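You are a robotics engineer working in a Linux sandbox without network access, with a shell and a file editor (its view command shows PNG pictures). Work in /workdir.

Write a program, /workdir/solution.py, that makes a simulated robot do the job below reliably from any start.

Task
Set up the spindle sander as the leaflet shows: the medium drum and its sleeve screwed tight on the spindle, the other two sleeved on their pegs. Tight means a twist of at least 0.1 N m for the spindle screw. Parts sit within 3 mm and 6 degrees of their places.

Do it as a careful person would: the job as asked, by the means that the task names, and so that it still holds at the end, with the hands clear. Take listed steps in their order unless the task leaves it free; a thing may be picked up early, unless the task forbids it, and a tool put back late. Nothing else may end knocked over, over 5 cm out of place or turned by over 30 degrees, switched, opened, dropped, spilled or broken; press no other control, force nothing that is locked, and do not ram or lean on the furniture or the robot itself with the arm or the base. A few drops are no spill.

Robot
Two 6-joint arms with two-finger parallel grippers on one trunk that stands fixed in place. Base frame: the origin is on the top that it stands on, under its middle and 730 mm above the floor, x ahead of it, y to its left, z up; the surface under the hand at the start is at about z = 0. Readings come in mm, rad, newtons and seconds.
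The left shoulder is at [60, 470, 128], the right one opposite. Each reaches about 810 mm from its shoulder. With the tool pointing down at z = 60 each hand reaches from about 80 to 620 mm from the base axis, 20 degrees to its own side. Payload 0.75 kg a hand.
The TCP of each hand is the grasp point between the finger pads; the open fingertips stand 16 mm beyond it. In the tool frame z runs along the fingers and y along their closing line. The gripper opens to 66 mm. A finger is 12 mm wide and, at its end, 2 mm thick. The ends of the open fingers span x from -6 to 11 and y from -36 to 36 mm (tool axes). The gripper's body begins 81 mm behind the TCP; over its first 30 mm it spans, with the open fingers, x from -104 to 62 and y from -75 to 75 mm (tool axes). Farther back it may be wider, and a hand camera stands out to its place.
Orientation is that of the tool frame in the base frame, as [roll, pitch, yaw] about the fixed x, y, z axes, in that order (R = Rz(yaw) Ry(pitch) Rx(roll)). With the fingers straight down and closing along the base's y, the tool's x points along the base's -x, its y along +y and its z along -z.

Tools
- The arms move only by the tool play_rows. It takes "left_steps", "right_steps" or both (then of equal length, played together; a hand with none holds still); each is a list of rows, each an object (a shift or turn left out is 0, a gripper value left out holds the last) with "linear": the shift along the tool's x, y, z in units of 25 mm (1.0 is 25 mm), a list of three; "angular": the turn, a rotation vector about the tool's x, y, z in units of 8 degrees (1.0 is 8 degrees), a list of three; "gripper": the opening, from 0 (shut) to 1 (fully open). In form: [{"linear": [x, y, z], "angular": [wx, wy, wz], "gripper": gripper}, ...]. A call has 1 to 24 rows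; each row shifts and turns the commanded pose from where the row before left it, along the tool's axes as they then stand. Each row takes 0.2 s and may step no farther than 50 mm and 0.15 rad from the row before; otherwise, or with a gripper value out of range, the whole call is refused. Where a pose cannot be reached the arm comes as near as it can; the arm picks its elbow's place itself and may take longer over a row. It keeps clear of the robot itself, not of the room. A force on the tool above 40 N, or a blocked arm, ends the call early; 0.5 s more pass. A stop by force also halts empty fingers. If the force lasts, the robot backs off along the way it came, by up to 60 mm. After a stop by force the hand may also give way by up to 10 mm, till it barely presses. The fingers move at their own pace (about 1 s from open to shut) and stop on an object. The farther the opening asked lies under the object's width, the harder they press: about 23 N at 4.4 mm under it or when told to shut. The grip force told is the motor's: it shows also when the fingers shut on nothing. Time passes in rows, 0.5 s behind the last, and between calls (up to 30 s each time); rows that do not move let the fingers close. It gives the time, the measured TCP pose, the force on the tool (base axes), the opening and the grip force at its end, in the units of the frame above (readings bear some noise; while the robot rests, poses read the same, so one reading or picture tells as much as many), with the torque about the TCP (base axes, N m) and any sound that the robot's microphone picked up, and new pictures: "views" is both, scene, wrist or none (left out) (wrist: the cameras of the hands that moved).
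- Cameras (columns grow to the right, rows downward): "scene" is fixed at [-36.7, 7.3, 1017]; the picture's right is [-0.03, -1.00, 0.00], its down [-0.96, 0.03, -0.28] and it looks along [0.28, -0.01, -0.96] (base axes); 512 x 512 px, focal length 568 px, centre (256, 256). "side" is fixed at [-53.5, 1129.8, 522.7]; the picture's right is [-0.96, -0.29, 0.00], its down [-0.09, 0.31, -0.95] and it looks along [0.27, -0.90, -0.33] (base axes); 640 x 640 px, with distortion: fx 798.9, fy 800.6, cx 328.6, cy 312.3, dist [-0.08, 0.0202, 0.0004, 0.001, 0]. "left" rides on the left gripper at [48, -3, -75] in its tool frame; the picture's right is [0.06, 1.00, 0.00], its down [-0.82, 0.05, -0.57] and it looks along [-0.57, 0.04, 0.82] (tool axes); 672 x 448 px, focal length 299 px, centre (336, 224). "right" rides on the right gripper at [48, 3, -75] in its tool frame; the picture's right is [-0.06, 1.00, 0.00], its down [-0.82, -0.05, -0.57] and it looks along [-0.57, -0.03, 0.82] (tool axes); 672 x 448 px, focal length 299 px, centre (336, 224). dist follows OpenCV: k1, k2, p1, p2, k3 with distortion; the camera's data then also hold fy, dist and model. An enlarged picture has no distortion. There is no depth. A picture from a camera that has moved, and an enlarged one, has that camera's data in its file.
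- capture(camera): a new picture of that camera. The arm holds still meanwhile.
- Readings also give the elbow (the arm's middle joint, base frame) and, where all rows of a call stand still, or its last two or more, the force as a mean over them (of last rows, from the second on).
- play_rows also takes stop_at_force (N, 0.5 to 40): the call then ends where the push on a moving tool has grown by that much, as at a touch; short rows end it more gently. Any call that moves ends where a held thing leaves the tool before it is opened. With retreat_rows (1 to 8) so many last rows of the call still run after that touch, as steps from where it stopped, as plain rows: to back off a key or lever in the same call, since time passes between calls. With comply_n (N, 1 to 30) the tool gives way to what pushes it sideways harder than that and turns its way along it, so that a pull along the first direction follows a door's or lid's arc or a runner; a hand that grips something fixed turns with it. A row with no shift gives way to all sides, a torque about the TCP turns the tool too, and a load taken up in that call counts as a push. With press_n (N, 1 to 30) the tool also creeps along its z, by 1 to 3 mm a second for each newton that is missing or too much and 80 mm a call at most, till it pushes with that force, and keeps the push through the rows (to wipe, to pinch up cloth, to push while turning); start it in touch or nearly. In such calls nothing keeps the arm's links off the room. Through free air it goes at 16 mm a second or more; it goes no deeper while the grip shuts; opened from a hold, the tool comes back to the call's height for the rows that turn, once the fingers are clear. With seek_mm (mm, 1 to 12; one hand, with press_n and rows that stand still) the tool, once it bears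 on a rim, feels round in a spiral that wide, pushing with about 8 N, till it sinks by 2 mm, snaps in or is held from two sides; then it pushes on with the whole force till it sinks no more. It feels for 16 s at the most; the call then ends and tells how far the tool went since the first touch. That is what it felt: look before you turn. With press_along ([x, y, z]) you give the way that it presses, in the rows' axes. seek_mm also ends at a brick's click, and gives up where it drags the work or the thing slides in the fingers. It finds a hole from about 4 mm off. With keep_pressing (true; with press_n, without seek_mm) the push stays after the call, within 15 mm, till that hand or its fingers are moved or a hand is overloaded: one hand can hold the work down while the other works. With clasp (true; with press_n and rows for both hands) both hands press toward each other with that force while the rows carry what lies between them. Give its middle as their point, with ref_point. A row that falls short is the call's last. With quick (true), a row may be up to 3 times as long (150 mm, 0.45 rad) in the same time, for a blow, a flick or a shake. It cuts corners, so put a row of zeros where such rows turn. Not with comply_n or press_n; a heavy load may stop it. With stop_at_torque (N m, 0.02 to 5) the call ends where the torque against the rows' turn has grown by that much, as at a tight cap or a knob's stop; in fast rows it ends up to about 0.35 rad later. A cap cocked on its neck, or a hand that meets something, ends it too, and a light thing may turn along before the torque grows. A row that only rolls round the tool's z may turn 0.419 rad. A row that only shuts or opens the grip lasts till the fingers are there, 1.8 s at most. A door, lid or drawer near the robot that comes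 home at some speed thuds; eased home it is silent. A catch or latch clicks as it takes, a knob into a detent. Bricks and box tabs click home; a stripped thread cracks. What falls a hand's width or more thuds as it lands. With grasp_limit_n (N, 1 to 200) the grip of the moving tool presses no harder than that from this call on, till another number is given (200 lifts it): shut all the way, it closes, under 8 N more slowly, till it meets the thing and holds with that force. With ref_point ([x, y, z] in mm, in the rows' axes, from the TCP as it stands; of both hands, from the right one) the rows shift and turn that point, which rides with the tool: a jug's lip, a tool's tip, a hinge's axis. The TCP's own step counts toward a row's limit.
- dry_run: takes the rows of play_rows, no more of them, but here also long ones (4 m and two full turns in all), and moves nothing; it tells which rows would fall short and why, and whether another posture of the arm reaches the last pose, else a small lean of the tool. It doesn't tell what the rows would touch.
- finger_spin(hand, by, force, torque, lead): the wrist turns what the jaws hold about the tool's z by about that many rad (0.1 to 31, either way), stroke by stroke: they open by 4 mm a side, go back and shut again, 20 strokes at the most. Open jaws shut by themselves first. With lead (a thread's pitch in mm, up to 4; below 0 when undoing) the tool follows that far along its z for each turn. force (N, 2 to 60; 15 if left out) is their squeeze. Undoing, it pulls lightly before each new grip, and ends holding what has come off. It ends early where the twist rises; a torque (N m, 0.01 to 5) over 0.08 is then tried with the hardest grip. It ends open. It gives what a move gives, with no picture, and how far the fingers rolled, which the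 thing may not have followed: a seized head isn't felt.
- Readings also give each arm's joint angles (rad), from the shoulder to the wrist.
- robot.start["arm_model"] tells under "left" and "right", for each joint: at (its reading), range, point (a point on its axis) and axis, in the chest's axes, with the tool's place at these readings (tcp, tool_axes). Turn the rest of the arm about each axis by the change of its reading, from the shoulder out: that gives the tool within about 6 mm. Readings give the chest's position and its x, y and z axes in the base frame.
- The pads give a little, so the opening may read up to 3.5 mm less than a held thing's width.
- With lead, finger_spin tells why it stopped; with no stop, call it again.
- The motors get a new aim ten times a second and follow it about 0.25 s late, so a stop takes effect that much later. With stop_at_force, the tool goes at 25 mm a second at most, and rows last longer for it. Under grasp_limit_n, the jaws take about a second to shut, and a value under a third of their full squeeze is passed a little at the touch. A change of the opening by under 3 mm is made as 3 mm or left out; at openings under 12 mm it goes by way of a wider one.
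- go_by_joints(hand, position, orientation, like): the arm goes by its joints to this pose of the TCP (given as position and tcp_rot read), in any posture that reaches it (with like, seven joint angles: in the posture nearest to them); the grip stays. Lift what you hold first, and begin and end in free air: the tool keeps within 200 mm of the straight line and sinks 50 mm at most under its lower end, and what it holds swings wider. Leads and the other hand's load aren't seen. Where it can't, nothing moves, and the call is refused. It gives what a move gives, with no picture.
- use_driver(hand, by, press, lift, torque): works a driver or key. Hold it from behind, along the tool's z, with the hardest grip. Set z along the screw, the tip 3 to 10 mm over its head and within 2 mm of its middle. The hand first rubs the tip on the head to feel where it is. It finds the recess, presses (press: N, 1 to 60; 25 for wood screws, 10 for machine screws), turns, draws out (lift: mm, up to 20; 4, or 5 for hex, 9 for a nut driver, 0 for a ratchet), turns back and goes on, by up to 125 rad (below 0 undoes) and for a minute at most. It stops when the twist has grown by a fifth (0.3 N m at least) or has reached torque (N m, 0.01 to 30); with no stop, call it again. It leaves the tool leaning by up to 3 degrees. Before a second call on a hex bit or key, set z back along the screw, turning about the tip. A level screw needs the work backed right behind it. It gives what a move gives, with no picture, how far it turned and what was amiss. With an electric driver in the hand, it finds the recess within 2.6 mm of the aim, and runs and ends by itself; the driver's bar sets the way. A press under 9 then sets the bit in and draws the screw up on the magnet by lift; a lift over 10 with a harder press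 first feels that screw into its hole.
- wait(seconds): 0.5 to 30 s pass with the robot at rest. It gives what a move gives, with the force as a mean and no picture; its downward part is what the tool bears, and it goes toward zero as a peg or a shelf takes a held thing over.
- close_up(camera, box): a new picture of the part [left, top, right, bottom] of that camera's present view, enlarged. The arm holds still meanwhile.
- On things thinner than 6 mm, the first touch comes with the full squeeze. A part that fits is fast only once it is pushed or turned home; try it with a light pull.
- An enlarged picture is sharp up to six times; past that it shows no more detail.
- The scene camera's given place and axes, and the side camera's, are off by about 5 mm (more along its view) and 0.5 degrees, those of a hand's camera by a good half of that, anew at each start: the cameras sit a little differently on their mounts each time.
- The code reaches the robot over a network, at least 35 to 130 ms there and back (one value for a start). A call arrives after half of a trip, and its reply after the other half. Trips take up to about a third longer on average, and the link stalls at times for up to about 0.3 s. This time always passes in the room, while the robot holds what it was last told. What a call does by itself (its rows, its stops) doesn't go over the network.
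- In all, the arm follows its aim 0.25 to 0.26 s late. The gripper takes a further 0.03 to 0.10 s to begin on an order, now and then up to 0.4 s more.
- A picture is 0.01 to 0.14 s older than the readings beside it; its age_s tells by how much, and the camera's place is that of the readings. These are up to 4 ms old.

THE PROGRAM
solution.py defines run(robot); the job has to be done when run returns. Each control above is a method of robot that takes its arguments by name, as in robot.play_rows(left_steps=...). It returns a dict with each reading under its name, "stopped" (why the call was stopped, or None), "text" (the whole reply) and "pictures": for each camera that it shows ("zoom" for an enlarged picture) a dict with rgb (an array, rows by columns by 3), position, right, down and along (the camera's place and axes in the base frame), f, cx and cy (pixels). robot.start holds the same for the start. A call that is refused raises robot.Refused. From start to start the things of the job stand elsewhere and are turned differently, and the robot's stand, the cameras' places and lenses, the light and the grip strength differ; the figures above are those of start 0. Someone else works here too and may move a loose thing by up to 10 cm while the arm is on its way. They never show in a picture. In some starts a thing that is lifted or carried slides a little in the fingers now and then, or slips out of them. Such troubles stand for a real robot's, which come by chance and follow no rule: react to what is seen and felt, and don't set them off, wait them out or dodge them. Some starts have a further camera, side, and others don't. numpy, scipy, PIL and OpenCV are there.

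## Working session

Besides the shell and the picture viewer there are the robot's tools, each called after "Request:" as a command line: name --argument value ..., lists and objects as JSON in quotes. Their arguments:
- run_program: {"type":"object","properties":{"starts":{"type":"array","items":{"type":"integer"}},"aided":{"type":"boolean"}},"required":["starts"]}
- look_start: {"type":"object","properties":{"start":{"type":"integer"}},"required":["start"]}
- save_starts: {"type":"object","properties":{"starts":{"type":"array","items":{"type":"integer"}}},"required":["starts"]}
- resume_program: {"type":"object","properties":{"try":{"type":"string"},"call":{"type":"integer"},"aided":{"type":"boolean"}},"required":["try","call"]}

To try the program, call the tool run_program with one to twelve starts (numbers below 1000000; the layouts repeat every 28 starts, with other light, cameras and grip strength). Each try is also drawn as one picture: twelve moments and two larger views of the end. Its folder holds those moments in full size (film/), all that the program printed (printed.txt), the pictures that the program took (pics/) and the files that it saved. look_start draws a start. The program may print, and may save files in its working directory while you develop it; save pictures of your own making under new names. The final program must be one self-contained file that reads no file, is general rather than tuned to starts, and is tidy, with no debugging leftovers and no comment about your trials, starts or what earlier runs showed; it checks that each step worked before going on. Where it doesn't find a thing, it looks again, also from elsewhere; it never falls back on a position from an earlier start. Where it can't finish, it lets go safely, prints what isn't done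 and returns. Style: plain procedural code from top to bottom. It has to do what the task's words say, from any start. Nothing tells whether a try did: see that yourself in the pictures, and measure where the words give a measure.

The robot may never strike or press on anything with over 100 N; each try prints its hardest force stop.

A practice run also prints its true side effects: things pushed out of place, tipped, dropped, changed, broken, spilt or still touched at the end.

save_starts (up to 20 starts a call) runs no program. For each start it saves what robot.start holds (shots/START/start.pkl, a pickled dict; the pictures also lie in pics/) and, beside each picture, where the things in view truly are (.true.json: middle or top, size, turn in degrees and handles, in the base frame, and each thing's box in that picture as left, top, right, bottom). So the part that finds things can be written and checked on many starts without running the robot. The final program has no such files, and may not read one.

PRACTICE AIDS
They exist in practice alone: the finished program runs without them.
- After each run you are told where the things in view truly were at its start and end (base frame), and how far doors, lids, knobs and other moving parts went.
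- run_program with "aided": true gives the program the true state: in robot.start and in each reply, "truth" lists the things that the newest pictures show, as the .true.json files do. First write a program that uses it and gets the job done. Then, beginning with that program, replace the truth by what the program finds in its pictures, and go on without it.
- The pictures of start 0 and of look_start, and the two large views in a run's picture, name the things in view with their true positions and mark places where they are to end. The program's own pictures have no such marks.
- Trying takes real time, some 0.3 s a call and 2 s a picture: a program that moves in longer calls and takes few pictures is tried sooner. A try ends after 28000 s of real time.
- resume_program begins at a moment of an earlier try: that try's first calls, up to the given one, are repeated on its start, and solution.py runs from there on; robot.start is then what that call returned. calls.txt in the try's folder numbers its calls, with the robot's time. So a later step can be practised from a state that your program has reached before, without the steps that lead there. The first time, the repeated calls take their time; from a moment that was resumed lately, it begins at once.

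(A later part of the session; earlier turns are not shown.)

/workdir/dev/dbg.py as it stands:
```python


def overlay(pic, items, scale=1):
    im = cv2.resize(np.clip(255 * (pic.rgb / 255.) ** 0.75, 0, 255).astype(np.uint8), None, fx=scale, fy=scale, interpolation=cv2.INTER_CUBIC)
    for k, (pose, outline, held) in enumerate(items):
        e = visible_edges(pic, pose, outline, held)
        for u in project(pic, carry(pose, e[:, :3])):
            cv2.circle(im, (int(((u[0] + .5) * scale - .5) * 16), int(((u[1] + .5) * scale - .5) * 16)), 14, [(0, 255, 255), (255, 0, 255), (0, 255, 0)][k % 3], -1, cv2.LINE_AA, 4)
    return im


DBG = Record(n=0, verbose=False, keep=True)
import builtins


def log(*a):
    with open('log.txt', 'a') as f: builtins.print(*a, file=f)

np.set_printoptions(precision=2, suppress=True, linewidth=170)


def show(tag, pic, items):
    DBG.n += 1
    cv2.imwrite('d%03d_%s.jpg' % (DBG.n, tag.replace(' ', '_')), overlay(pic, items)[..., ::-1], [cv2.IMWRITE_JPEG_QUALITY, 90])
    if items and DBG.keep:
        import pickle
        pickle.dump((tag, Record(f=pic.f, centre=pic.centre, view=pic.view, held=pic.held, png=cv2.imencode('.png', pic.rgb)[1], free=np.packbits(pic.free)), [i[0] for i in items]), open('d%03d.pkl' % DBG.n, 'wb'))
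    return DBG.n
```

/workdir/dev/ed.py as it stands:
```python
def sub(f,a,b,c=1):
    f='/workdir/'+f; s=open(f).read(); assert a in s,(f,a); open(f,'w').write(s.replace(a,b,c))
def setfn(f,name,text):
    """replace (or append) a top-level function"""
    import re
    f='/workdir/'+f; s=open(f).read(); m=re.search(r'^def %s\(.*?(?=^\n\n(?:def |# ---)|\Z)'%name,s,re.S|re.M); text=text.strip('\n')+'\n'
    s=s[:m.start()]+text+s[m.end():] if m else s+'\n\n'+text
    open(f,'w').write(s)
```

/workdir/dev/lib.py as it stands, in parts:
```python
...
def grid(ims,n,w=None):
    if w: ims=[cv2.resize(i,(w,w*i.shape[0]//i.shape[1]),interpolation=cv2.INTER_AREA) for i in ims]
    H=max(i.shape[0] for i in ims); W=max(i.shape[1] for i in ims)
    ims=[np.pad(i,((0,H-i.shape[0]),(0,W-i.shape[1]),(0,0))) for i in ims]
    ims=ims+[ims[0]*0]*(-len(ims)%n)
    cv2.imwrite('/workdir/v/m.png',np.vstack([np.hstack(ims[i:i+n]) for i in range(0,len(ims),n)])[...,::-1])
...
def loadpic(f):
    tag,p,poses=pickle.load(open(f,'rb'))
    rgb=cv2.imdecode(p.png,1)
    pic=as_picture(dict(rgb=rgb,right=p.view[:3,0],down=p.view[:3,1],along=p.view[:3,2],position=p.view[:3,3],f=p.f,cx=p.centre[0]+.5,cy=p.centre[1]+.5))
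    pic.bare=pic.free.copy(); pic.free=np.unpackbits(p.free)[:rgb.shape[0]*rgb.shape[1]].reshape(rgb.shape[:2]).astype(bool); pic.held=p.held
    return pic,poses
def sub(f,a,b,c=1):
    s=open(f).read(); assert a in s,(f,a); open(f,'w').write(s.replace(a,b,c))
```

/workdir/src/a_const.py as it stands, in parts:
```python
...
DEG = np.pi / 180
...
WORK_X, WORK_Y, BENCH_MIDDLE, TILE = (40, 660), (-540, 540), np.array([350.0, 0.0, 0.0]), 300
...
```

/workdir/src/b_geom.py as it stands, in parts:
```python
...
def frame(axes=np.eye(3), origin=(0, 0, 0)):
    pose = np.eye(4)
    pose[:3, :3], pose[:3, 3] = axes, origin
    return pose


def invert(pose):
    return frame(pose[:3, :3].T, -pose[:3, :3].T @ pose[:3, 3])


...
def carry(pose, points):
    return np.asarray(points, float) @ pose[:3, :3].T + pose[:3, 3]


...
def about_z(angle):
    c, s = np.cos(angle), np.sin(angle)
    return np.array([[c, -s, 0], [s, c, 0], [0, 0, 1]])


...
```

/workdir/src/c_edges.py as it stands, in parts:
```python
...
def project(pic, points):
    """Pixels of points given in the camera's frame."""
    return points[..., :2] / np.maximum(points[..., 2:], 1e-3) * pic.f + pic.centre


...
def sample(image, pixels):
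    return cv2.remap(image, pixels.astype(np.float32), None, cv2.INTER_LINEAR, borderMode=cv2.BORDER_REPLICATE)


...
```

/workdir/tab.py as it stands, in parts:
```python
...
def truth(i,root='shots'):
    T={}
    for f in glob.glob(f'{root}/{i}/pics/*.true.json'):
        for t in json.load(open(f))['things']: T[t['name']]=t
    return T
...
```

Request:
run_program --starts '[30,33,35,37,38,42,45,48,50,53]'

```text
start 30: the program ran to its end; ended at 5 s after 14 calls; force stops 0; side effects: none; picture: runs/017_start30/film.png
truly, at the start (base frame, mm): spindle sander middle [208.0, 17.0, 80.0], turned 96.0 degrees; bottom washer middle [368.0, 205.0, 23.0], turned -85.0 degrees; medium rubber drum middle [288.0, 362.0, 47.0], turned 85.0 degrees; medium sanding sleeve middle [533.0, 383.0, 21.0], turned -87.0 degrees; small rubber drum middle [478.0, 116.0, 47.0], turned -100.0 degrees; small sanding sleeve middle [274.0, -272.0, 47.0], turned -48.0 degrees; large rubber drum middle [466.0, -74.0, 47.0], turned 118.0 degrees; large sanding sleeve middle [451.0, 13.0, 47.0], turned -38.0 degrees; throat ring middle [356.0, 289.0, 26.0], turned -85.0 degrees; clamp disc middle [369.0, -177.0, 17.0], turned 121.0 degrees; spindle screw middle [212.0, 220.0, 16.0], turned 129.0 degrees; electric cross screwdriver middle [474.0, -318.0, 171.0], turned -85.0 degrees; way bar (green end pushed in: it drives in; red: o middle [469.0, -318.0, 120.0], slid to 5.0 (shut -5.0, open 5.0); electric cross screwdriver shaft middle [475.0, -318.0, 67.0], turned to -0.0 degrees (shut 0.0, open 360.0); tool block middle [475.0, -318.0, 47.0], turned -85.0 degrees
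truly, at the end (base frame, mm): spindle sander middle [208.0, 17.0, 80.0], turned 96.0 degrees; bottom washer middle [368.0, 205.0, 23.0], turned -85.0 degrees; medium rubber drum middle [288.0, 362.0, 47.0], turned 85.0 degrees; medium sanding sleeve middle [533.0, 383.0, 21.0], turned -87.0 degrees; small rubber drum middle [478.0, 116.0, 47.0], turned -100.0 degrees; small sanding sleeve middle [274.0, -272.0, 47.0], turned -48.0 degrees; large rubber drum middle [466.0, -74.0, 47.0], turned 118.0 degrees; large sanding sleeve middle [451.0, 13.0, 47.0], turned -38.0 degrees; throat ring middle [356.0, 289.0, 26.0], turned -85.0 degrees; clamp disc middle [369.0, -177.0, 17.0], turned 121.0 degrees; spindle screw middle [212.0, 220.0, 16.0], turned 129.0 degrees; electric cross screwdriver middle [474.0, -318.0, 171.0], turned -85.0 degrees; way bar (green end pushed in: it drives in; red: o middle [469.0, -318.0, 120.0], slid to 5.0 (shut -5.0, open 5.0); electric cross screwdriver shaft middle [475.0, -318.0, 67.0], turned to -0.0 degrees (shut 0.0, open 360.0); tool block middle [475.0, -318.0, 47.0], turned -85.0 degrees
truly, parts that move: way bar (green end pushed in: it drives in; red: o slides from -5 (shut) to 5 (open) mm: 5 at the start, 5 to 5 on the way, 5 at the end; electric cross screwdriver shaft turns from 0 (shut) to 360 (open) degrees: -0 at the start, -0 to -0 on the way, -0 at the end

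start 33: the program ran to its end; ended at 13 s after 15 calls; force stops 0; side effects: none; picture: runs/017_start33/film.png
truly, at the start (base frame, mm): spindle sander middle [296.0, -50.0, 82.0], turned -90.0 degrees; bottom washer middle [370.0, 143.0, 23.0], turned -90.0 degrees; medium rubber drum middle [448.0, 207.0, 47.0], turned 113.0 degrees; medium sanding sleeve middle [433.0, 43.0, 47.0], turned 38.0 degrees; small rubber drum middle [131.0, -75.0, 13.0], turned -89.0 degrees; small sanding sleeve middle [206.0, -228.0, 47.0], turned -10.0 degrees; large rubber drum middle [470.0, -140.0, 47.0], turned -156.0 degrees; large sanding sleeve middle [331.0, -300.0, 47.0], turned 9.0 degrees; throat ring middle [364.0, 228.0, 26.0], turned -90.0 degrees; clamp disc middle [469.0, -257.0, 17.0], turned 78.0 degrees; spindle screw middle [234.0, 138.0, 16.0], turned -113.0 degrees; spindle sander board middle [336.0, -47.0, 12.0], turned -90.0 degrees; electric cross screwdriver middle [437.0, -386.0, 171.0], turned -90.0 degrees; way bar (green end pushed in: it drives in; red: o middle [433.0, -386.0, 120.0], slid to 5.0 (shut -5.0, open 5.0); spindle sander leaflet middle [625.0, -168.0, 133.0], turned -87.0 degrees; electric cross screwdriver shaft middle [438.0, -386.0, 67.0], turned to -0.0 degrees (shut 0.0, open 360.0)
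truly, at the end (base frame, mm): spindle sander middle [296.0, -50.0, 82.0], turned -90.0 degrees; bottom washer middle [370.0, 143.0, 23.0], turned -90.0 degrees; medium rubber drum middle [448.0, 207.0, 47.0], turned 113.0 degrees; medium sanding sleeve middle [433.0, 43.0, 47.0], turned 38.0 degrees; small rubber drum middle [131.0, -75.0, 13.0], turned -89.0 degrees; small sanding sleeve middle [206.0, -228.0, 47.0], turned -10.0 degrees; large rubber drum middle [470.0, -140.0, 47.0], turned -156.0 degrees; large sanding sleeve middle [331.0, -300.0, 47.0], turned 9.0 degrees; throat ring middle [364.0, 228.0, 26.0], turned -90.0 degrees; clamp disc middle [469.0, -257.0, 17.0], turned 78.0 degrees; spindle screw middle [234.0, 138.0, 16.0], turned -113.0 degrees; electric cross screwdriver middle [437.0, -386.0, 171.0], turned -90.0 degrees; way bar (green end pushed in: it drives in; red: o middle [433.0, -386.0, 120.0], slid to 5.0 (shut -5.0, open 5.0); electric cross screwdriver shaft middle [438.0, -386.0, 67.0], turned to -0.0 degrees (shut 0.0, open 360.0); tool block middle [438.0, -386.0, 47.0], turned -90.0 degrees
truly, parts that move: way bar (green end pushed in: it drives in; red: o slides from -5 (shut) to 5 (open) mm: 5 at the start, 5 to 5 on the way, 5 at the end; electric cross screwdriver shaft turns from 0 (shut) to 360 (open) degrees: -0 at the start, -0 to -0 on the way, -0 at the end

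start 35: the program ran to its end; ended at 8 s after 19 calls; force stops 0; side effects: none; picture: runs/017_start35/film.png
truly, at the start (base frame, mm): spindle sander middle [291.0, 53.0, 82.0], turned -90.0 degrees; bottom washer middle [366.0, 245.0, 23.0], turned -90.0 degrees; medium rubber drum middle [479.0, 388.0, 47.0], turned -174.0 degrees; medium sanding sleeve middle [453.0, 98.0, 47.0], turned 73.0 degrees; small rubber drum middle [180.0, 86.0, 47.0], turned 88.0 degrees; small sanding sleeve middle [354.0, -286.0, 47.0], turned -91.0 degrees; large rubber drum middle [447.0, -21.0, 47.0], turned -172.0 degrees; large sanding sleeve middle [279.0, -182.0, 47.0], turned -34.0 degrees; throat ring middle [361.0, 330.0, 26.0], turned -90.0 degrees; clamp disc middle [459.0, -92.0, 17.0], turned 140.0 degrees; spindle screw middle [429.0, 150.0, 16.0], turned 49.0 degrees; electric cross screwdriver middle [430.0, -284.0, 171.0], turned -90.0 degrees; tool block middle [431.0, -285.0, 47.0], turned -90.0 degrees; spindle sander board middle [331.0, 55.0, 12.0], turned -90.0 degrees; spindle sander leaflet middle [619.0, 57.0, 133.0], turned -89.0 degrees
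truly, at the end (base frame, mm): spindle sander middle [291.0, 53.0, 82.0], turned -90.0 degrees; bottom washer middle [366.0, 245.0, 23.0], turned -90.0 degrees; medium rubber drum middle [479.0, 388.0, 47.0], turned -174.0 degrees; medium sanding sleeve middle [453.0, 98.0, 47.0], turned 73.0 degrees; small rubber drum middle [180.0, 86.0, 47.0], turned 88.0 degrees; small sanding sleeve middle [354.0, -286.0, 47.0], turned -91.0 degrees; large rubber drum middle [447.0, -21.0, 47.0], turned -172.0 degrees; large sanding sleeve middle [279.0, -182.0, 47.0], turned -34.0 degrees; throat ring middle [361.0, 330.0, 26.0], turned -90.0 degrees; clamp disc middle [459.0, -92.0, 17.0], turned 140.0 degrees; spindle screw middle [429.0, 150.0, 16.0], turned 49.0 degrees; electric cross screwdriver middle [430.0, -284.0, 171.0], turned -90.0 degrees; tool block middle [431.0, -285.0, 47.0], turned -90.0 degrees
truly, parts that move: way bar (green end pushed in: it drives in; red: o slides from -5 (shut) to 5 (open) mm: 5 at the start, 5 to 5 on the way, 5 at the end

start 37: the program ran to its end; ended at 6 s after 17 calls; force stops 0; side effects: none; picture: runs/017_start37/film.png
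truly, at the start (base frame, mm): spindle sander middle [298.0, 33.0, 82.0], turned -90.0 degrees; bottom washer middle [373.0, 225.0, 23.0], turned -90.0 degrees; medium rubber drum middle [320.0, 384.0, 47.0], turned -97.0 degrees; medium sanding sleeve middle [425.0, 48.0, 47.0], turned 174.0 degrees; small rubber drum middle [140.0, -46.0, 13.0], turned 90.0 degrees; small sanding sleeve middle [262.0, -213.0, 47.0], turned -69.0 degrees; large rubber drum middle [444.0, -79.0, 47.0], turned -54.0 degrees; large sanding sleeve middle [466.0, -174.0, 47.0], turned 158.0 degrees; throat ring middle [368.0, 310.0, 26.0], turned -90.0 degrees; clamp disc middle [344.0, -157.0, 17.0], turned 177.0 degrees; spindle screw middle [508.0, 350.0, 4.0], turned -69.0 degrees; electric cross screwdriver middle [437.0, -305.0, 171.0], turned -90.0 degrees; way bar (green end pushed in: it drives in; red: o middle [432.0, -305.0, 120.0], slid to 5.0 (shut -5.0, open 5.0); electric cross screwdriver shaft middle [438.0, -305.0, 67.0], turned to -0.0 degrees (shut 0.0, open 360.0); tool block middle [438.0, -305.0, 47.0], turned -90.0 degrees
truly, at the end (base frame, mm): spindle sander middle [298.0, 33.0, 82.0], turned -90.0 degrees; bottom washer middle [373.0, 225.0, 23.0], turned -90.0 degrees; medium rubber drum middle [320.0, 384.0, 47.0], turned -97.0 degrees; medium sanding sleeve middle [425.0, 48.0, 47.0], turned 174.0 degrees; small rubber drum middle [140.0, -46.0, 13.0], turned 90.0 degrees; small sanding sleeve middle [262.0, -213.0, 47.0], turned -69.0 degrees; large rubber drum middle [444.0, -79.0, 47.0], turned -54.0 degrees; large sanding sleeve middle [466.0, -174.0, 47.0], turned 158.0 degrees; throat ring middle [368.0, 310.0, 26.0], turned -90.0 degrees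; clamp disc middle [344.0, -157.0, 17.0], turned 177.0 degrees; spindle screw middle [508.0, 350.0, 4.0], turned -69.0 degrees; electric cross screwdriver middle [437.0, -305.0, 171.0], turned -90.0 degrees; way bar (green end pushed in: it drives in; red: o middle [432.0, -305.0, 120.0], slid to 5.0 (shut -5.0, open 5.0); electric cross screwdriver shaft middle [438.0, -305.0, 67.0], turned to -0.0 degrees (shut 0.0, open 360.0); tool block middle [438.0, -305.0, 47.0], turned -90.0 degrees
truly, parts that move: way bar (green end pushed in: it drives in; red: o slides from -5 (shut) to 5 (open) mm: 5 at the start, 5 to 5 on the way, 5 at the end; electric cross screwdriver shaft turns from 0 (shut) to 360 (open) degrees: -0 at the start, -0 to -0 on the way, -0 at the end

start 38: the program ran to its end; ended at 14 s after 11 calls; force stops 0; side effects: none; picture: runs/017_start38/film.png
truly, at the start (base frame, mm): spindle sander middle [229.0, 40.0, 79.0], turned -157.0 degrees; bottom washer middle [423.0, 175.0, 23.0], turned -90.0 degrees; medium rubber drum middle [466.0, -78.0, 47.0], turned -115.0 degrees; medium sanding sleeve middle [462.0, 360.0, 47.0], turned -15.0 degrees; small rubber drum middle [532.0, -69.0, 47.0], turned 43.0 degrees; small sanding sleeve middle [405.0, -310.0, 47.0], turned -170.0 degrees; large rubber drum middle [487.0, 97.0, 47.0], turned -83.0 degrees; large sanding sleeve middle [407.0, -237.0, 47.0], turned -122.0 degrees; throat ring middle [418.0, 260.0, 26.0], turned -90.0 degrees; clamp disc middle [225.0, -141.0, 15.0], turned -168.0 degrees; spindle screw middle [363.0, 304.0, 16.0], turned 156.0 degrees; spindle sander board middle [388.0, -15.0, 12.0], turned -90.0 degrees; electric cross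 screwdriver middle [487.0, -354.0, 171.0], turned -90.0 degrees; way bar (green end pushed in: it drives in; red: o middle [482.0, -354.0, 120.0], slid to 5.0 (shut -5.0, open 5.0); electric cross screwdriver shaft middle [488.0, -355.0, 67.0], turned to -0.0 degrees (shut 0.0, open 360.0); spindle sander leaflet middle [677.0, 9.0, 133.0], turned -88.0 degrees
truly, at the end (base frame, mm): spindle sander middle [229.0, 40.0, 79.0], turned -157.0 degrees; bottom washer middle [423.0, 175.0, 23.0], turned -90.0 degrees; medium rubber drum middle [466.0, -78.0, 47.0], turned -115.0 degrees; medium sanding sleeve middle [462.0, 360.0, 47.0], turned -15.0 degrees; small rubber drum middle [532.0, -69.0, 47.0], turned 43.0 degrees; small sanding sleeve middle [405.0, -310.0, 47.0], turned -170.0 degrees; large rubber drum middle [487.0, 97.0, 47.0], turned -83.0 degrees; large sanding sleeve middle [407.0, -237.0, 47.0], turned -122.0 degrees; throat ring middle [418.0, 260.0, 26.0], turned -90.0 degrees; clamp disc middle [225.0, -141.0, 15.0], turned -168.0 degrees; spindle screw middle [363.0, 304.0, 16.0], turned 156.0 degrees; electric cross screwdriver middle [487.0, -354.0, 171.0], turned -90.0 degrees; way bar (green end pushed in: it drives in; red: o middle [482.0, -354.0, 120.0], slid to 5.0 (shut -5.0, open 5.0); electric cross screwdriver shaft middle [488.0, -355.0, 67.0], turned to -0.0 degrees (shut 0.0, open 360.0); tool block middle [488.0, -355.0, 47.0], turned -90.0 degrees
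truly, parts that move: way bar (green end pushed in: it drives in; red: o slides from -5 (shut) to 5 (open) mm: 5 at the start, 5 to 5 on the way, 5 at the end; electric cross screwdriver shaft turns from 0 (shut) to 360 (open) degrees: -0 at the start, -0 to -0 on the way, -0 at the end

start 42: the program ran to its end; ended at 13 s after 15 calls; force stops 0; side effects: none; picture: runs/017_start42/film.png
truly, at the start (base frame, mm): spindle sander middle [343.0, -83.0, 82.0], turned -90.0 degrees; bottom washer middle [420.0, 109.0, 23.0], turned -90.0 degrees; medium rubber drum middle [520.0, -66.0, 47.0], turned -16.0 degrees; medium sanding sleeve middle [504.0, 286.0, 47.0], turned 52.0 degrees; small rubber drum middle [348.0, -266.0, 47.0], turned -114.0 degrees; small sanding sleeve middle [265.0, -267.0, 47.0], turned -155.0 degrees; large rubber drum middle [305.0, -337.0, 47.0], turned 9.0 degrees; large sanding sleeve middle [450.0, -298.0, 47.0], turned 36.0 degrees; throat ring middle [415.0, 194.0, 26.0], turned -90.0 degrees; clamp disc middle [218.0, -149.0, 14.0], turned -115.0 degrees; spindle screw middle [333.0, 141.0, 16.0], turned -89.0 degrees; spindle sander board middle [383.0, -81.0, 12.0], turned -90.0 degrees; electric cross screwdriver middle [480.0, -421.0, 171.0], turned -90.0 degrees; way bar (green end pushed in: it drives in; red: o middle [475.0, -421.0, 120.0], slid to 5.0 (shut -5.0, open 5.0); electric cross screwdriver shaft middle [481.0, -422.0, 67.0], turned to -0.0 degrees (shut 0.0, open 360.0); tool block middle [481.0, -422.0, 47.0], turned -90.0 degrees
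truly, at the end (base frame, mm): spindle sander middle [343.0, -83.0, 82.0], turned -90.0 degrees; bottom washer middle [420.0, 109.0, 23.0], turned -90.0 degrees; medium rubber drum middle [520.0, -66.0, 47.0], turned -16.0 degrees; medium sanding sleeve middle [504.0, 286.0, 47.0], turned 52.0 degrees; small rubber drum middle [348.0, -266.0, 47.0], turned -114.0 degrees; small sanding sleeve middle [265.0, -267.0, 47.0], turned -155.0 degrees; large rubber drum middle [305.0, -337.0, 47.0], turned 9.0 degrees; large sanding sleeve middle [450.0, -298.0, 47.0], turned 36.0 degrees; throat ring middle [415.0, 194.0, 26.0], turned -90.0 degrees; clamp disc middle [218.0, -149.0, 14.0], turned -115.0 degrees; spindle screw middle [333.0, 141.0, 16.0], turned -89.0 degrees; electric cross screwdriver middle [480.0, -421.0, 171.0], turned -90.0 degrees; way bar (green end pushed in: it drives in; red: o middle [475.0, -421.0, 120.0], slid to 5.0 (shut -5.0, open 5.0); electric cross screwdriver shaft middle [481.0, -422.0, 67.0], turned to -0.0 degrees (shut 0.0, open 360.0); tool block middle [481.0, -422.0, 47.0], turned -90.0 degrees
truly, parts that move: way bar (green end pushed in: it drives in; red: o slides from -5 (shut) to 5 (open) mm: 5 at the start, 5 to 5 on the way, 5 at the end; electric cross screwdriver shaft turns from 0 (shut) to 360 (open) degrees: -0 at the start, -0 to -0 on the way, -0 at the end

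start 45: the program ran to its end; ended at 13 s after 15 calls; force stops 0; side effects: none; picture: runs/017_start45/film.png
truly, at the start (base frame, mm): spindle sander middle [351.0, 30.0, 82.0], turned -90.0 degrees; bottom washer middle [426.0, 222.0, 23.0], turned -90.0 degrees; medium rubber drum middle [319.0, 326.0, 47.0], turned -138.0 degrees; medium sanding sleeve middle [516.0, 62.0, 47.0], turned -151.0 degrees; small rubber drum middle [184.0, -7.0, 13.0], turned -90.0 degrees; small sanding sleeve middle [399.0, -315.0, 47.0], turned 92.0 degrees; large rubber drum middle [421.0, -147.0, 47.0], turned 102.0 degrees; large sanding sleeve middle [312.0, -230.0, 47.0], turned -34.0 degrees; throat ring middle [420.0, 307.0, 26.0], turned -90.0 degrees; clamp disc middle [226.0, -142.0, 14.0], turned -79.0 degrees; spindle screw middle [490.0, 268.0, 16.0], turned 123.0 degrees; spindle sander board middle [391.0, 32.0, 12.0], turned -90.0 degrees; electric cross screwdriver middle [490.0, -307.0, 171.0], turned -90.0 degrees; way bar (green end pushed in: it drives in; red: o middle [485.0, -307.0, 120.0], slid to 5.0 (shut -5.0, open 5.0); electric cross screwdriver shaft middle [491.0, -307.0, 67.0], turned to -0.0 degrees (shut 0.0, open 360.0); tool block middle [491.0, -308.0, 47.0], turned -90.0 degrees
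truly, at the end (base frame, mm): spindle sander middle [351.0, 30.0, 82.0], turned -90.0 degrees; bottom washer middle [426.0, 222.0, 23.0], turned -90.0 degrees; medium rubber drum middle [319.0, 326.0, 47.0], turned -138.0 degrees; medium sanding sleeve middle [516.0, 62.0, 47.0], turned -151.0 degrees; small rubber drum middle [184.0, -7.0, 13.0], turned -90.0 degrees; small sanding sleeve middle [399.0, -315.0, 47.0], turned 92.0 degrees; large rubber drum middle [421.0, -147.0, 47.0], turned 102.0 degrees; large sanding sleeve middle [312.0, -230.0, 47.0], turned -34.0 degrees; throat ring middle [420.0, 307.0, 26.0], turned -90.0 degrees; clamp disc middle [226.0, -142.0, 14.0], turned -79.0 degrees; spindle screw middle [490.0, 268.0, 16.0], turned 123.0 degrees; electric cross screwdriver middle [490.0, -307.0, 171.0], turned -90.0 degrees; way bar (green end pushed in: it drives in; red: o middle [485.0, -307.0, 120.0], slid to 5.0 (shut -5.0, open 5.0); electric cross screwdriver shaft middle [491.0, -307.0, 67.0], turned to -0.0 degrees (shut 0.0, open 360.0); tool block middle [491.0, -308.0, 47.0], turned -90.0 degrees
truly, parts that move: way bar (green end pushed in: it drives in; red: o slides from -5 (shut) to 5 (open) mm: 5 at the start, 5 to 5 on the way, 5 at the end; electric cross screwdriver shaft turns from 0 (shut) to 360 (open) degrees: -0 at the start, -0 to -0 on the way, -0 at the end

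start 48: the program ran to its end; ended at 13 s after 15 calls; force stops 0; side effects: none; picture: runs/017_start48/film.png
truly, at the start (base frame, mm): spindle sander middle [389.0, 21.0, 82.0], turned -179.0 degrees; bottom washer middle [391.0, 175.0, 23.0], turned -89.0 degrees; medium rubber drum middle [510.0, 332.0, 47.0], turned -82.0 degrees; medium sanding sleeve middle [433.0, 333.0, 47.0], turned 14.0 degrees; small rubber drum middle [361.0, -320.0, 47.0], turned 139.0 degrees; small sanding sleeve middle [223.0, -254.0, 47.0], turned -83.0 degrees; large rubber drum middle [327.0, -106.0, 47.0], turned 102.0 degrees; large sanding sleeve middle [443.0, -226.0, 47.0], turned 34.0 degrees; throat ring middle [385.0, 260.0, 26.0], turned -89.0 degrees; clamp disc middle [218.0, -108.0, 17.0], turned 61.0 degrees; spindle screw middle [489.0, 175.0, 16.0], turned 26.0 degrees; spindle sander board middle [358.0, -15.0, 12.0], turned -89.0 degrees; electric cross screwdriver middle [461.0, -353.0, 171.0], turned -89.0 degrees; way bar (green end pushed in: it drives in; red: o middle [456.0, -353.0, 120.0], slid to 5.0 (shut -5.0, open 5.0); electric cross screwdriver shaft middle [462.0, -354.0, 67.0], turned to -0.0 degrees (shut 0.0, open 360.0); tool block middle [462.0, -354.0, 47.0], turned -89.0 degrees
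truly, at the end (base frame, mm): spindle sander middle [389.0, 21.0, 82.0], turned -179.0 degrees; bottom washer middle [391.0, 175.0, 23.0], turned -89.0 degrees; medium rubber drum middle [510.0, 332.0, 47.0], turned -82.0 degrees; medium sanding sleeve middle [433.0, 333.0, 47.0], turned 14.0 degrees; small rubber drum middle [361.0, -320.0, 47.0], turned 139.0 degrees; small sanding sleeve middle [223.0, -254.0, 47.0], turned -83.0 degrees; large rubber drum middle [327.0, -106.0, 47.0], turned 102.0 degrees; large sanding sleeve middle [443.0, -226.0, 47.0], turned 34.0 degrees; throat ring middle [385.0, 260.0, 26.0], turned -89.0 degrees; clamp disc middle [218.0, -108.0, 17.0], turned 61.0 degrees; spindle screw middle [489.0, 175.0, 16.0], turned 26.0 degrees; electric cross screwdriver middle [461.0, -353.0, 171.0], turned -89.0 degrees; way bar (green end pushed in: it drives in; red: o middle [456.0, -353.0, 120.0], slid to 5.0 (shut -5.0, open 5.0); electric cross screwdriver shaft middle [462.0, -354.0, 67.0], turned to -0.0 degrees (shut 0.0, open 360.0); tool block middle [462.0, -354.0, 47.0], turned -89.0 degrees
truly, parts that move: way bar (green end pushed in: it drives in; red: o slides from -5 (shut) to 5 (open) mm: 5 at the start, 5 to 5 on the way, 5 at the end; electric cross screwdriver shaft turns from 0 (shut) to 360 (open) degrees: -0 at the start, -0 to -0 on the way, -0 at the end

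start 50: the program ran to its end; ended at 14 s after 14 calls; force stops 0; side effects: none; picture: runs/017_start50/film.png
truly, at the start (base frame, mm): spindle sander middle [286.0, -36.0, 82.0], turned -89.0 degrees; bottom washer middle [356.0, 158.0, 23.0], turned -89.0 degrees; medium rubber drum middle [523.0, 319.0, 19.0], turned 91.0 degrees; medium sanding sleeve middle [263.0, 245.0, 47.0], turned -163.0 degrees; small rubber drum middle [123.0, -126.0, 13.0], turned -89.0 degrees; small sanding sleeve middle [338.0, -241.0, 47.0], turned -53.0 degrees; large rubber drum middle [248.0, -322.0, 47.0], turned -119.0 degrees; large sanding sleeve middle [412.0, -254.0, 47.0], turned 94.0 degrees; throat ring middle [349.0, 243.0, 26.0], turned -89.0 degrees; clamp disc middle [175.0, -264.0, 17.0], turned -142.0 degrees; spindle screw middle [233.0, 191.0, 16.0], turned -87.0 degrees; spindle sander board middle [326.0, -33.0, 12.0], turned -89.0 degrees; spindle sander leaflet middle [614.0, -102.0, 133.0], turned -90.0 degrees; electric cross screwdriver middle [433.0, -370.0, 171.0], turned -89.0 degrees; way bar (green end pushed in: it drives in; red: o middle [429.0, -370.0, 120.0], slid to 5.0 (shut -5.0, open 5.0); electric cross screwdriver shaft middle [434.0, -370.0, 67.0], turned to -0.0 degrees (shut 0.0, open 360.0)
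truly, at the end (base frame, mm): spindle sander middle [286.0, -36.0, 82.0], turned -89.0 degrees; bottom washer middle [356.0, 158.0, 23.0], turned -89.0 degrees; medium rubber drum middle [523.0, 319.0, 19.0], turned 91.0 degrees; medium sanding sleeve middle [263.0, 245.0, 47.0], turned -163.0 degrees; small rubber drum middle [123.0, -126.0, 13.0], turned -89.0 degrees; small sanding sleeve middle [338.0, -241.0, 47.0], turned -53.0 degrees; large rubber drum middle [248.0, -322.0, 47.0], turned -119.0 degrees; large sanding sleeve middle [412.0, -254.0, 47.0], turned 94.0 degrees; throat ring middle [349.0, 243.0, 26.0], turned -89.0 degrees; clamp disc middle [175.0, -264.0, 17.0], turned -142.0 degrees; spindle screw middle [233.0, 191.0, 16.0], turned -87.0 degrees; electric cross screwdriver middle [433.0, -370.0, 171.0], turned -89.0 degrees; way bar (green end pushed in: it drives in; red: o middle [429.0, -370.0, 120.0], slid to 5.0 (shut -5.0, open 5.0); electric cross screwdriver shaft middle [434.0, -370.0, 67.0], turned to -0.0 degrees (shut 0.0, open 360.0); tool block middle [435.0, -370.0, 47.0], turned -89.0 degrees
truly, parts that move: way bar (green end pushed in: it drives in; red: o slides from -5 (shut) to 5 (open) mm: 5 at the start, 5 to 5 on the way, 5 at the end; electric cross screwdriver shaft turns from 0 (shut) to 360 (open) degrees: -0 at the start, -0 to -0 on the way, -0 at the end

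start 53: the program ran to its end; ended at 14 s after 15 calls; force stops 0; side effects: none; picture: runs/017_start53/film.png
truly, at the start (base frame, mm): spindle sander middle [221.0, -29.0, 82.0], turned 109.0 degrees; bottom washer middle [393.0, 198.0, 23.0], turned -91.0 degrees; medium rubber drum middle [378.0, 380.0, 47.0], turned -150.0 degrees; medium sanding sleeve middle [505.0, 363.0, 47.0], turned 26.0 degrees; small rubber drum middle [432.0, -78.0, 47.0], turned -48.0 degrees; small sanding sleeve middle [570.0, -266.0, 15.0], turned -92.0 degrees; large rubber drum middle [445.0, 59.0, 47.0], turned 90.0 degrees; large sanding sleeve middle [419.0, -175.0, 47.0], turned -177.0 degrees; throat ring middle [390.0, 283.0, 26.0], turned -91.0 degrees; clamp disc middle [331.0, -294.0, 17.0], turned -101.0 degrees; spindle screw middle [522.0, -60.0, 4.0], turned 24.0 degrees; spindle sander board middle [355.0, 9.0, 12.0], turned -91.0 degrees; electric cross screwdriver middle [448.0, -333.0, 171.0], turned -91.0 degrees; way bar (green end pushed in: it drives in; red: o middle [443.0, -333.0, 120.0], slid to 5.0 (shut -5.0, open 5.0); electric cross screwdriver shaft middle [448.0, -333.0, 67.0], turned to -0.0 degrees (shut 0.0, open 360.0); tool block middle [449.0, -333.0, 47.0], turned -91.0 degrees
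truly, at the end (base frame, mm): spindle sander middle [221.0, -29.0, 82.0], turned 109.0 degrees; bottom washer middle [393.0, 198.0, 23.0], turned -91.0 degrees; medium rubber drum middle [378.0, 380.0, 47.0], turned -150.0 degrees; medium sanding sleeve middle [505.0, 363.0, 47.0], turned 26.0 degrees; small rubber drum middle [432.0, -78.0, 47.0], turned -48.0 degrees; small sanding sleeve middle [570.0, -266.0, 15.0], turned -92.0 degrees; large rubber drum middle [445.0, 59.0, 47.0], turned 90.0 degrees; large sanding sleeve middle [419.0, -175.0, 47.0], turned -177.0 degrees; throat ring middle [390.0, 283.0, 26.0], turned -91.0 degrees; clamp disc middle [331.0, -294.0, 17.0], turned -101.0 degrees; spindle screw middle [522.0, -60.0, 4.0], turned 24.0 degrees; electric cross screwdriver middle [448.0, -333.0, 171.0], turned -91.0 degrees; way bar (green end pushed in: it drives in; red: o middle [443.0, -333.0, 120.0], slid to 5.0 (shut -5.0, open 5.0); electric cross screwdriver shaft middle [448.0, -333.0, 67.0], turned to -0.0 degrees (shut 0.0, open 360.0); tool block middle [449.0, -333.0, 47.0], turned -91.0 degrees
truly, parts that move: way bar (green end pushed in: it drives in; red: o slides from -5 (shut) to 5 (open) mm: 5 at the start, 5 to 5 on the way, 5 at the end; electric cross screwdriver shaft turns from 0 (shut) to 360 (open) degrees: -0 at the start, -0 to -0 on the way, -0 at the end
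```

```bash
cd /workdir
python3 - <<'E'
exec(open('dev/lib.py').read())
ims=[]
for f in sorted(glob.glob('runs/017*/bench.pkl')):
    pic,_=loadpic(f); print(f,pic.rgb.shape,round(pic.f),round(carry(invert(pic.view),BENCH_MIDDLE)[2]/pic.f,2))
    # rectify to plane z=12
    X,Y=np.meshgrid(np.arange(700,0,-1.),np.arange(560,-560,-1.),indexing='ij'); P=np.stack([X,Y,0*X+12],-1)
    ims.append(np.clip(cv2.remap(pic.image,project(pic,carry(invert(pic.view),P)).astype(np.float32),None,cv2.INTER_LINEAR),0,255).astype(np.uint8))
grid(ims,3,660)
E
```

```text
runs/017_start30/bench.pkl (1536, 2048, 3) 2286 0.51
runs/017_start33/bench.pkl (1536, 2048, 3) 2813 0.51
runs/017_start35/bench.pkl (2048, 2560, 3) 2186 0.53
runs/017_start37/bench.pkl (1536, 2560, 3) 2228 0.51
runs/017_start38/bench.pkl (1536, 1536, 3) 1780 0.59
runs/017_start42/bench.pkl (1536, 2048, 3) 1922 0.55
runs/017_start45/bench.pkl (2048, 2048, 3) 2673 0.52
runs/017_start48/bench.pkl (1536, 2048, 3) 2813 0.5
runs/017_start50/bench.pkl (1536, 2048, 3) 2459 0.59
runs/017_start53/bench.pkl (1536, 2048, 3) 2135 0.52
```

View /workdir/v/m.png

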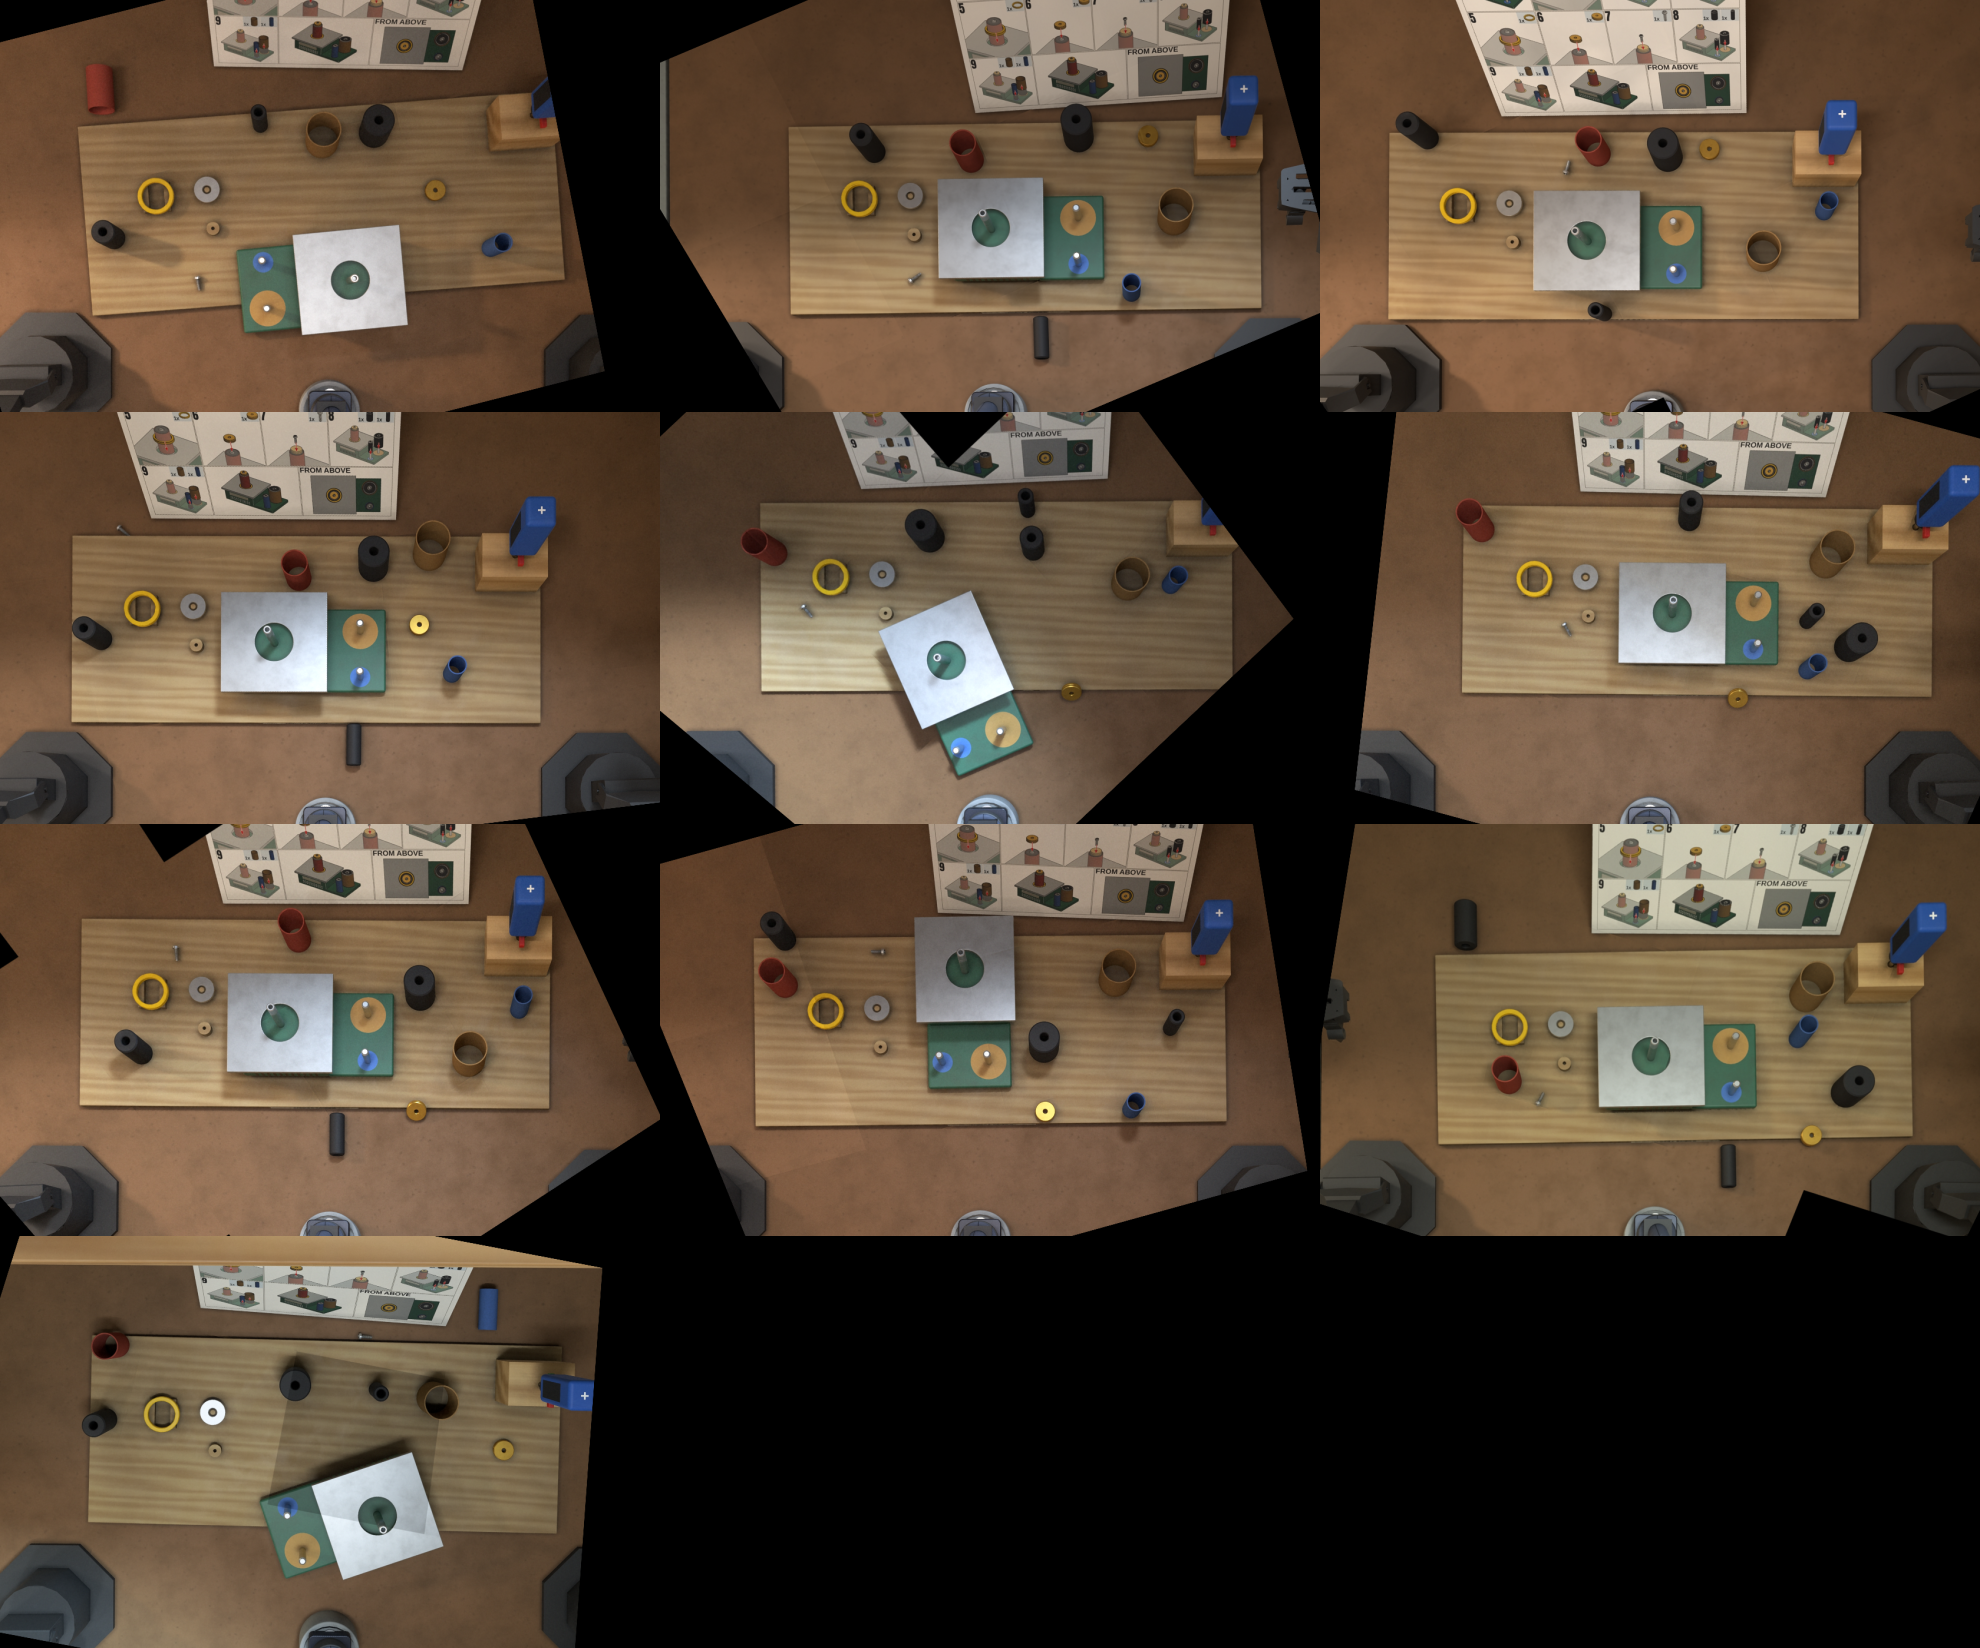

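```bash
cd /workdir && python3 - <<'E'
exec(open('dev/lib.py').read())
from tab import truth
o=[]
for i in range(28):
    T=truth(i); b=T.get('spindle sander board'); l=T.get('spindle sander leaflet'); k=T.get('tool block')
    if b and l:
        Bd=frame(about_z((b['yaw']+90)*DEG),b['centre']); o.append(np.r_[carry(invert(Bd),l['centre']),l['yaw']-b['yaw'],l['tilt'],l['size'],l['foot_top_z'],carry(invert(Bd),k['centre']) if k else [np.nan]*3])
o=np.array(o); print(len(o)); print(np.nanmin(o,0)); print(np.nanmax(o,0))
# colours
def at(pic,p,r):
    u=project(pic,carry(invert(pic.view),p)); return u
for f in sorted(glob.glob('runs/017*/bench.pkl')):
    pic,_=loadpic(f); i=int(f.split('start')[1].split('/')[0])%28; T=truth(i)
    X,Y=np.meshgrid(np.arange(250,450,4.),np.arange(-300,300,4.)); 
    def med(P): 
        c=np.median(sample(pic.image,project(pic,carry(invert(pic.view),P.reshape(1,-1,3)))).reshape(-1,3),0); return np.log(c+2)
    def ch(c): return np.array([c.mean(),c[0]-c[1],c[1]-c[2]])
    B=ch(med(np.stack([X,Y,0*X+12],-1))); t=ch(med(np.stack([X*.2+30,Y,0*X],-1)))
    print(i,B,'table',t-B)
E
```

```text
9
[ 286.75 -148.    121.     -6.      0.    420.    193.    265.      0.    265.     98.   -340.16   35.  ]
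[ 309.67   56.56  121.      3.      0.    420.    193.    265.      0.    265.    101.74 -340.     35.  ]
2 [4.57 0.23 0.35] table [-0.16  0.11 -0.01]
5 [4.54 0.18 0.31] table [ 0.06  0.09 -0.03]
7 [4.7  0.23 0.33] table [-0.13  0.1   0.  ]
9 [4.66 0.16 0.3 ] table [ 0.03  0.09 -0.06]
10 [4.57 0.14 0.26] table [ 0.14 -0.02 -0.09]
14 [4.79 0.17 0.31] table [-0.15  0.07 -0.07]
17 [4.77 0.14 0.24] table [-0.02  0.11  0.01]
20 [4.62 0.15 0.3 ] table [-0.06  0.14 -0.03]
22 [4.71 0.16 0.37] table [-0.18  0.09 -0.02]
25 [4.63 0.13 0.28] table [-0.19  0.1  -0.01]
```

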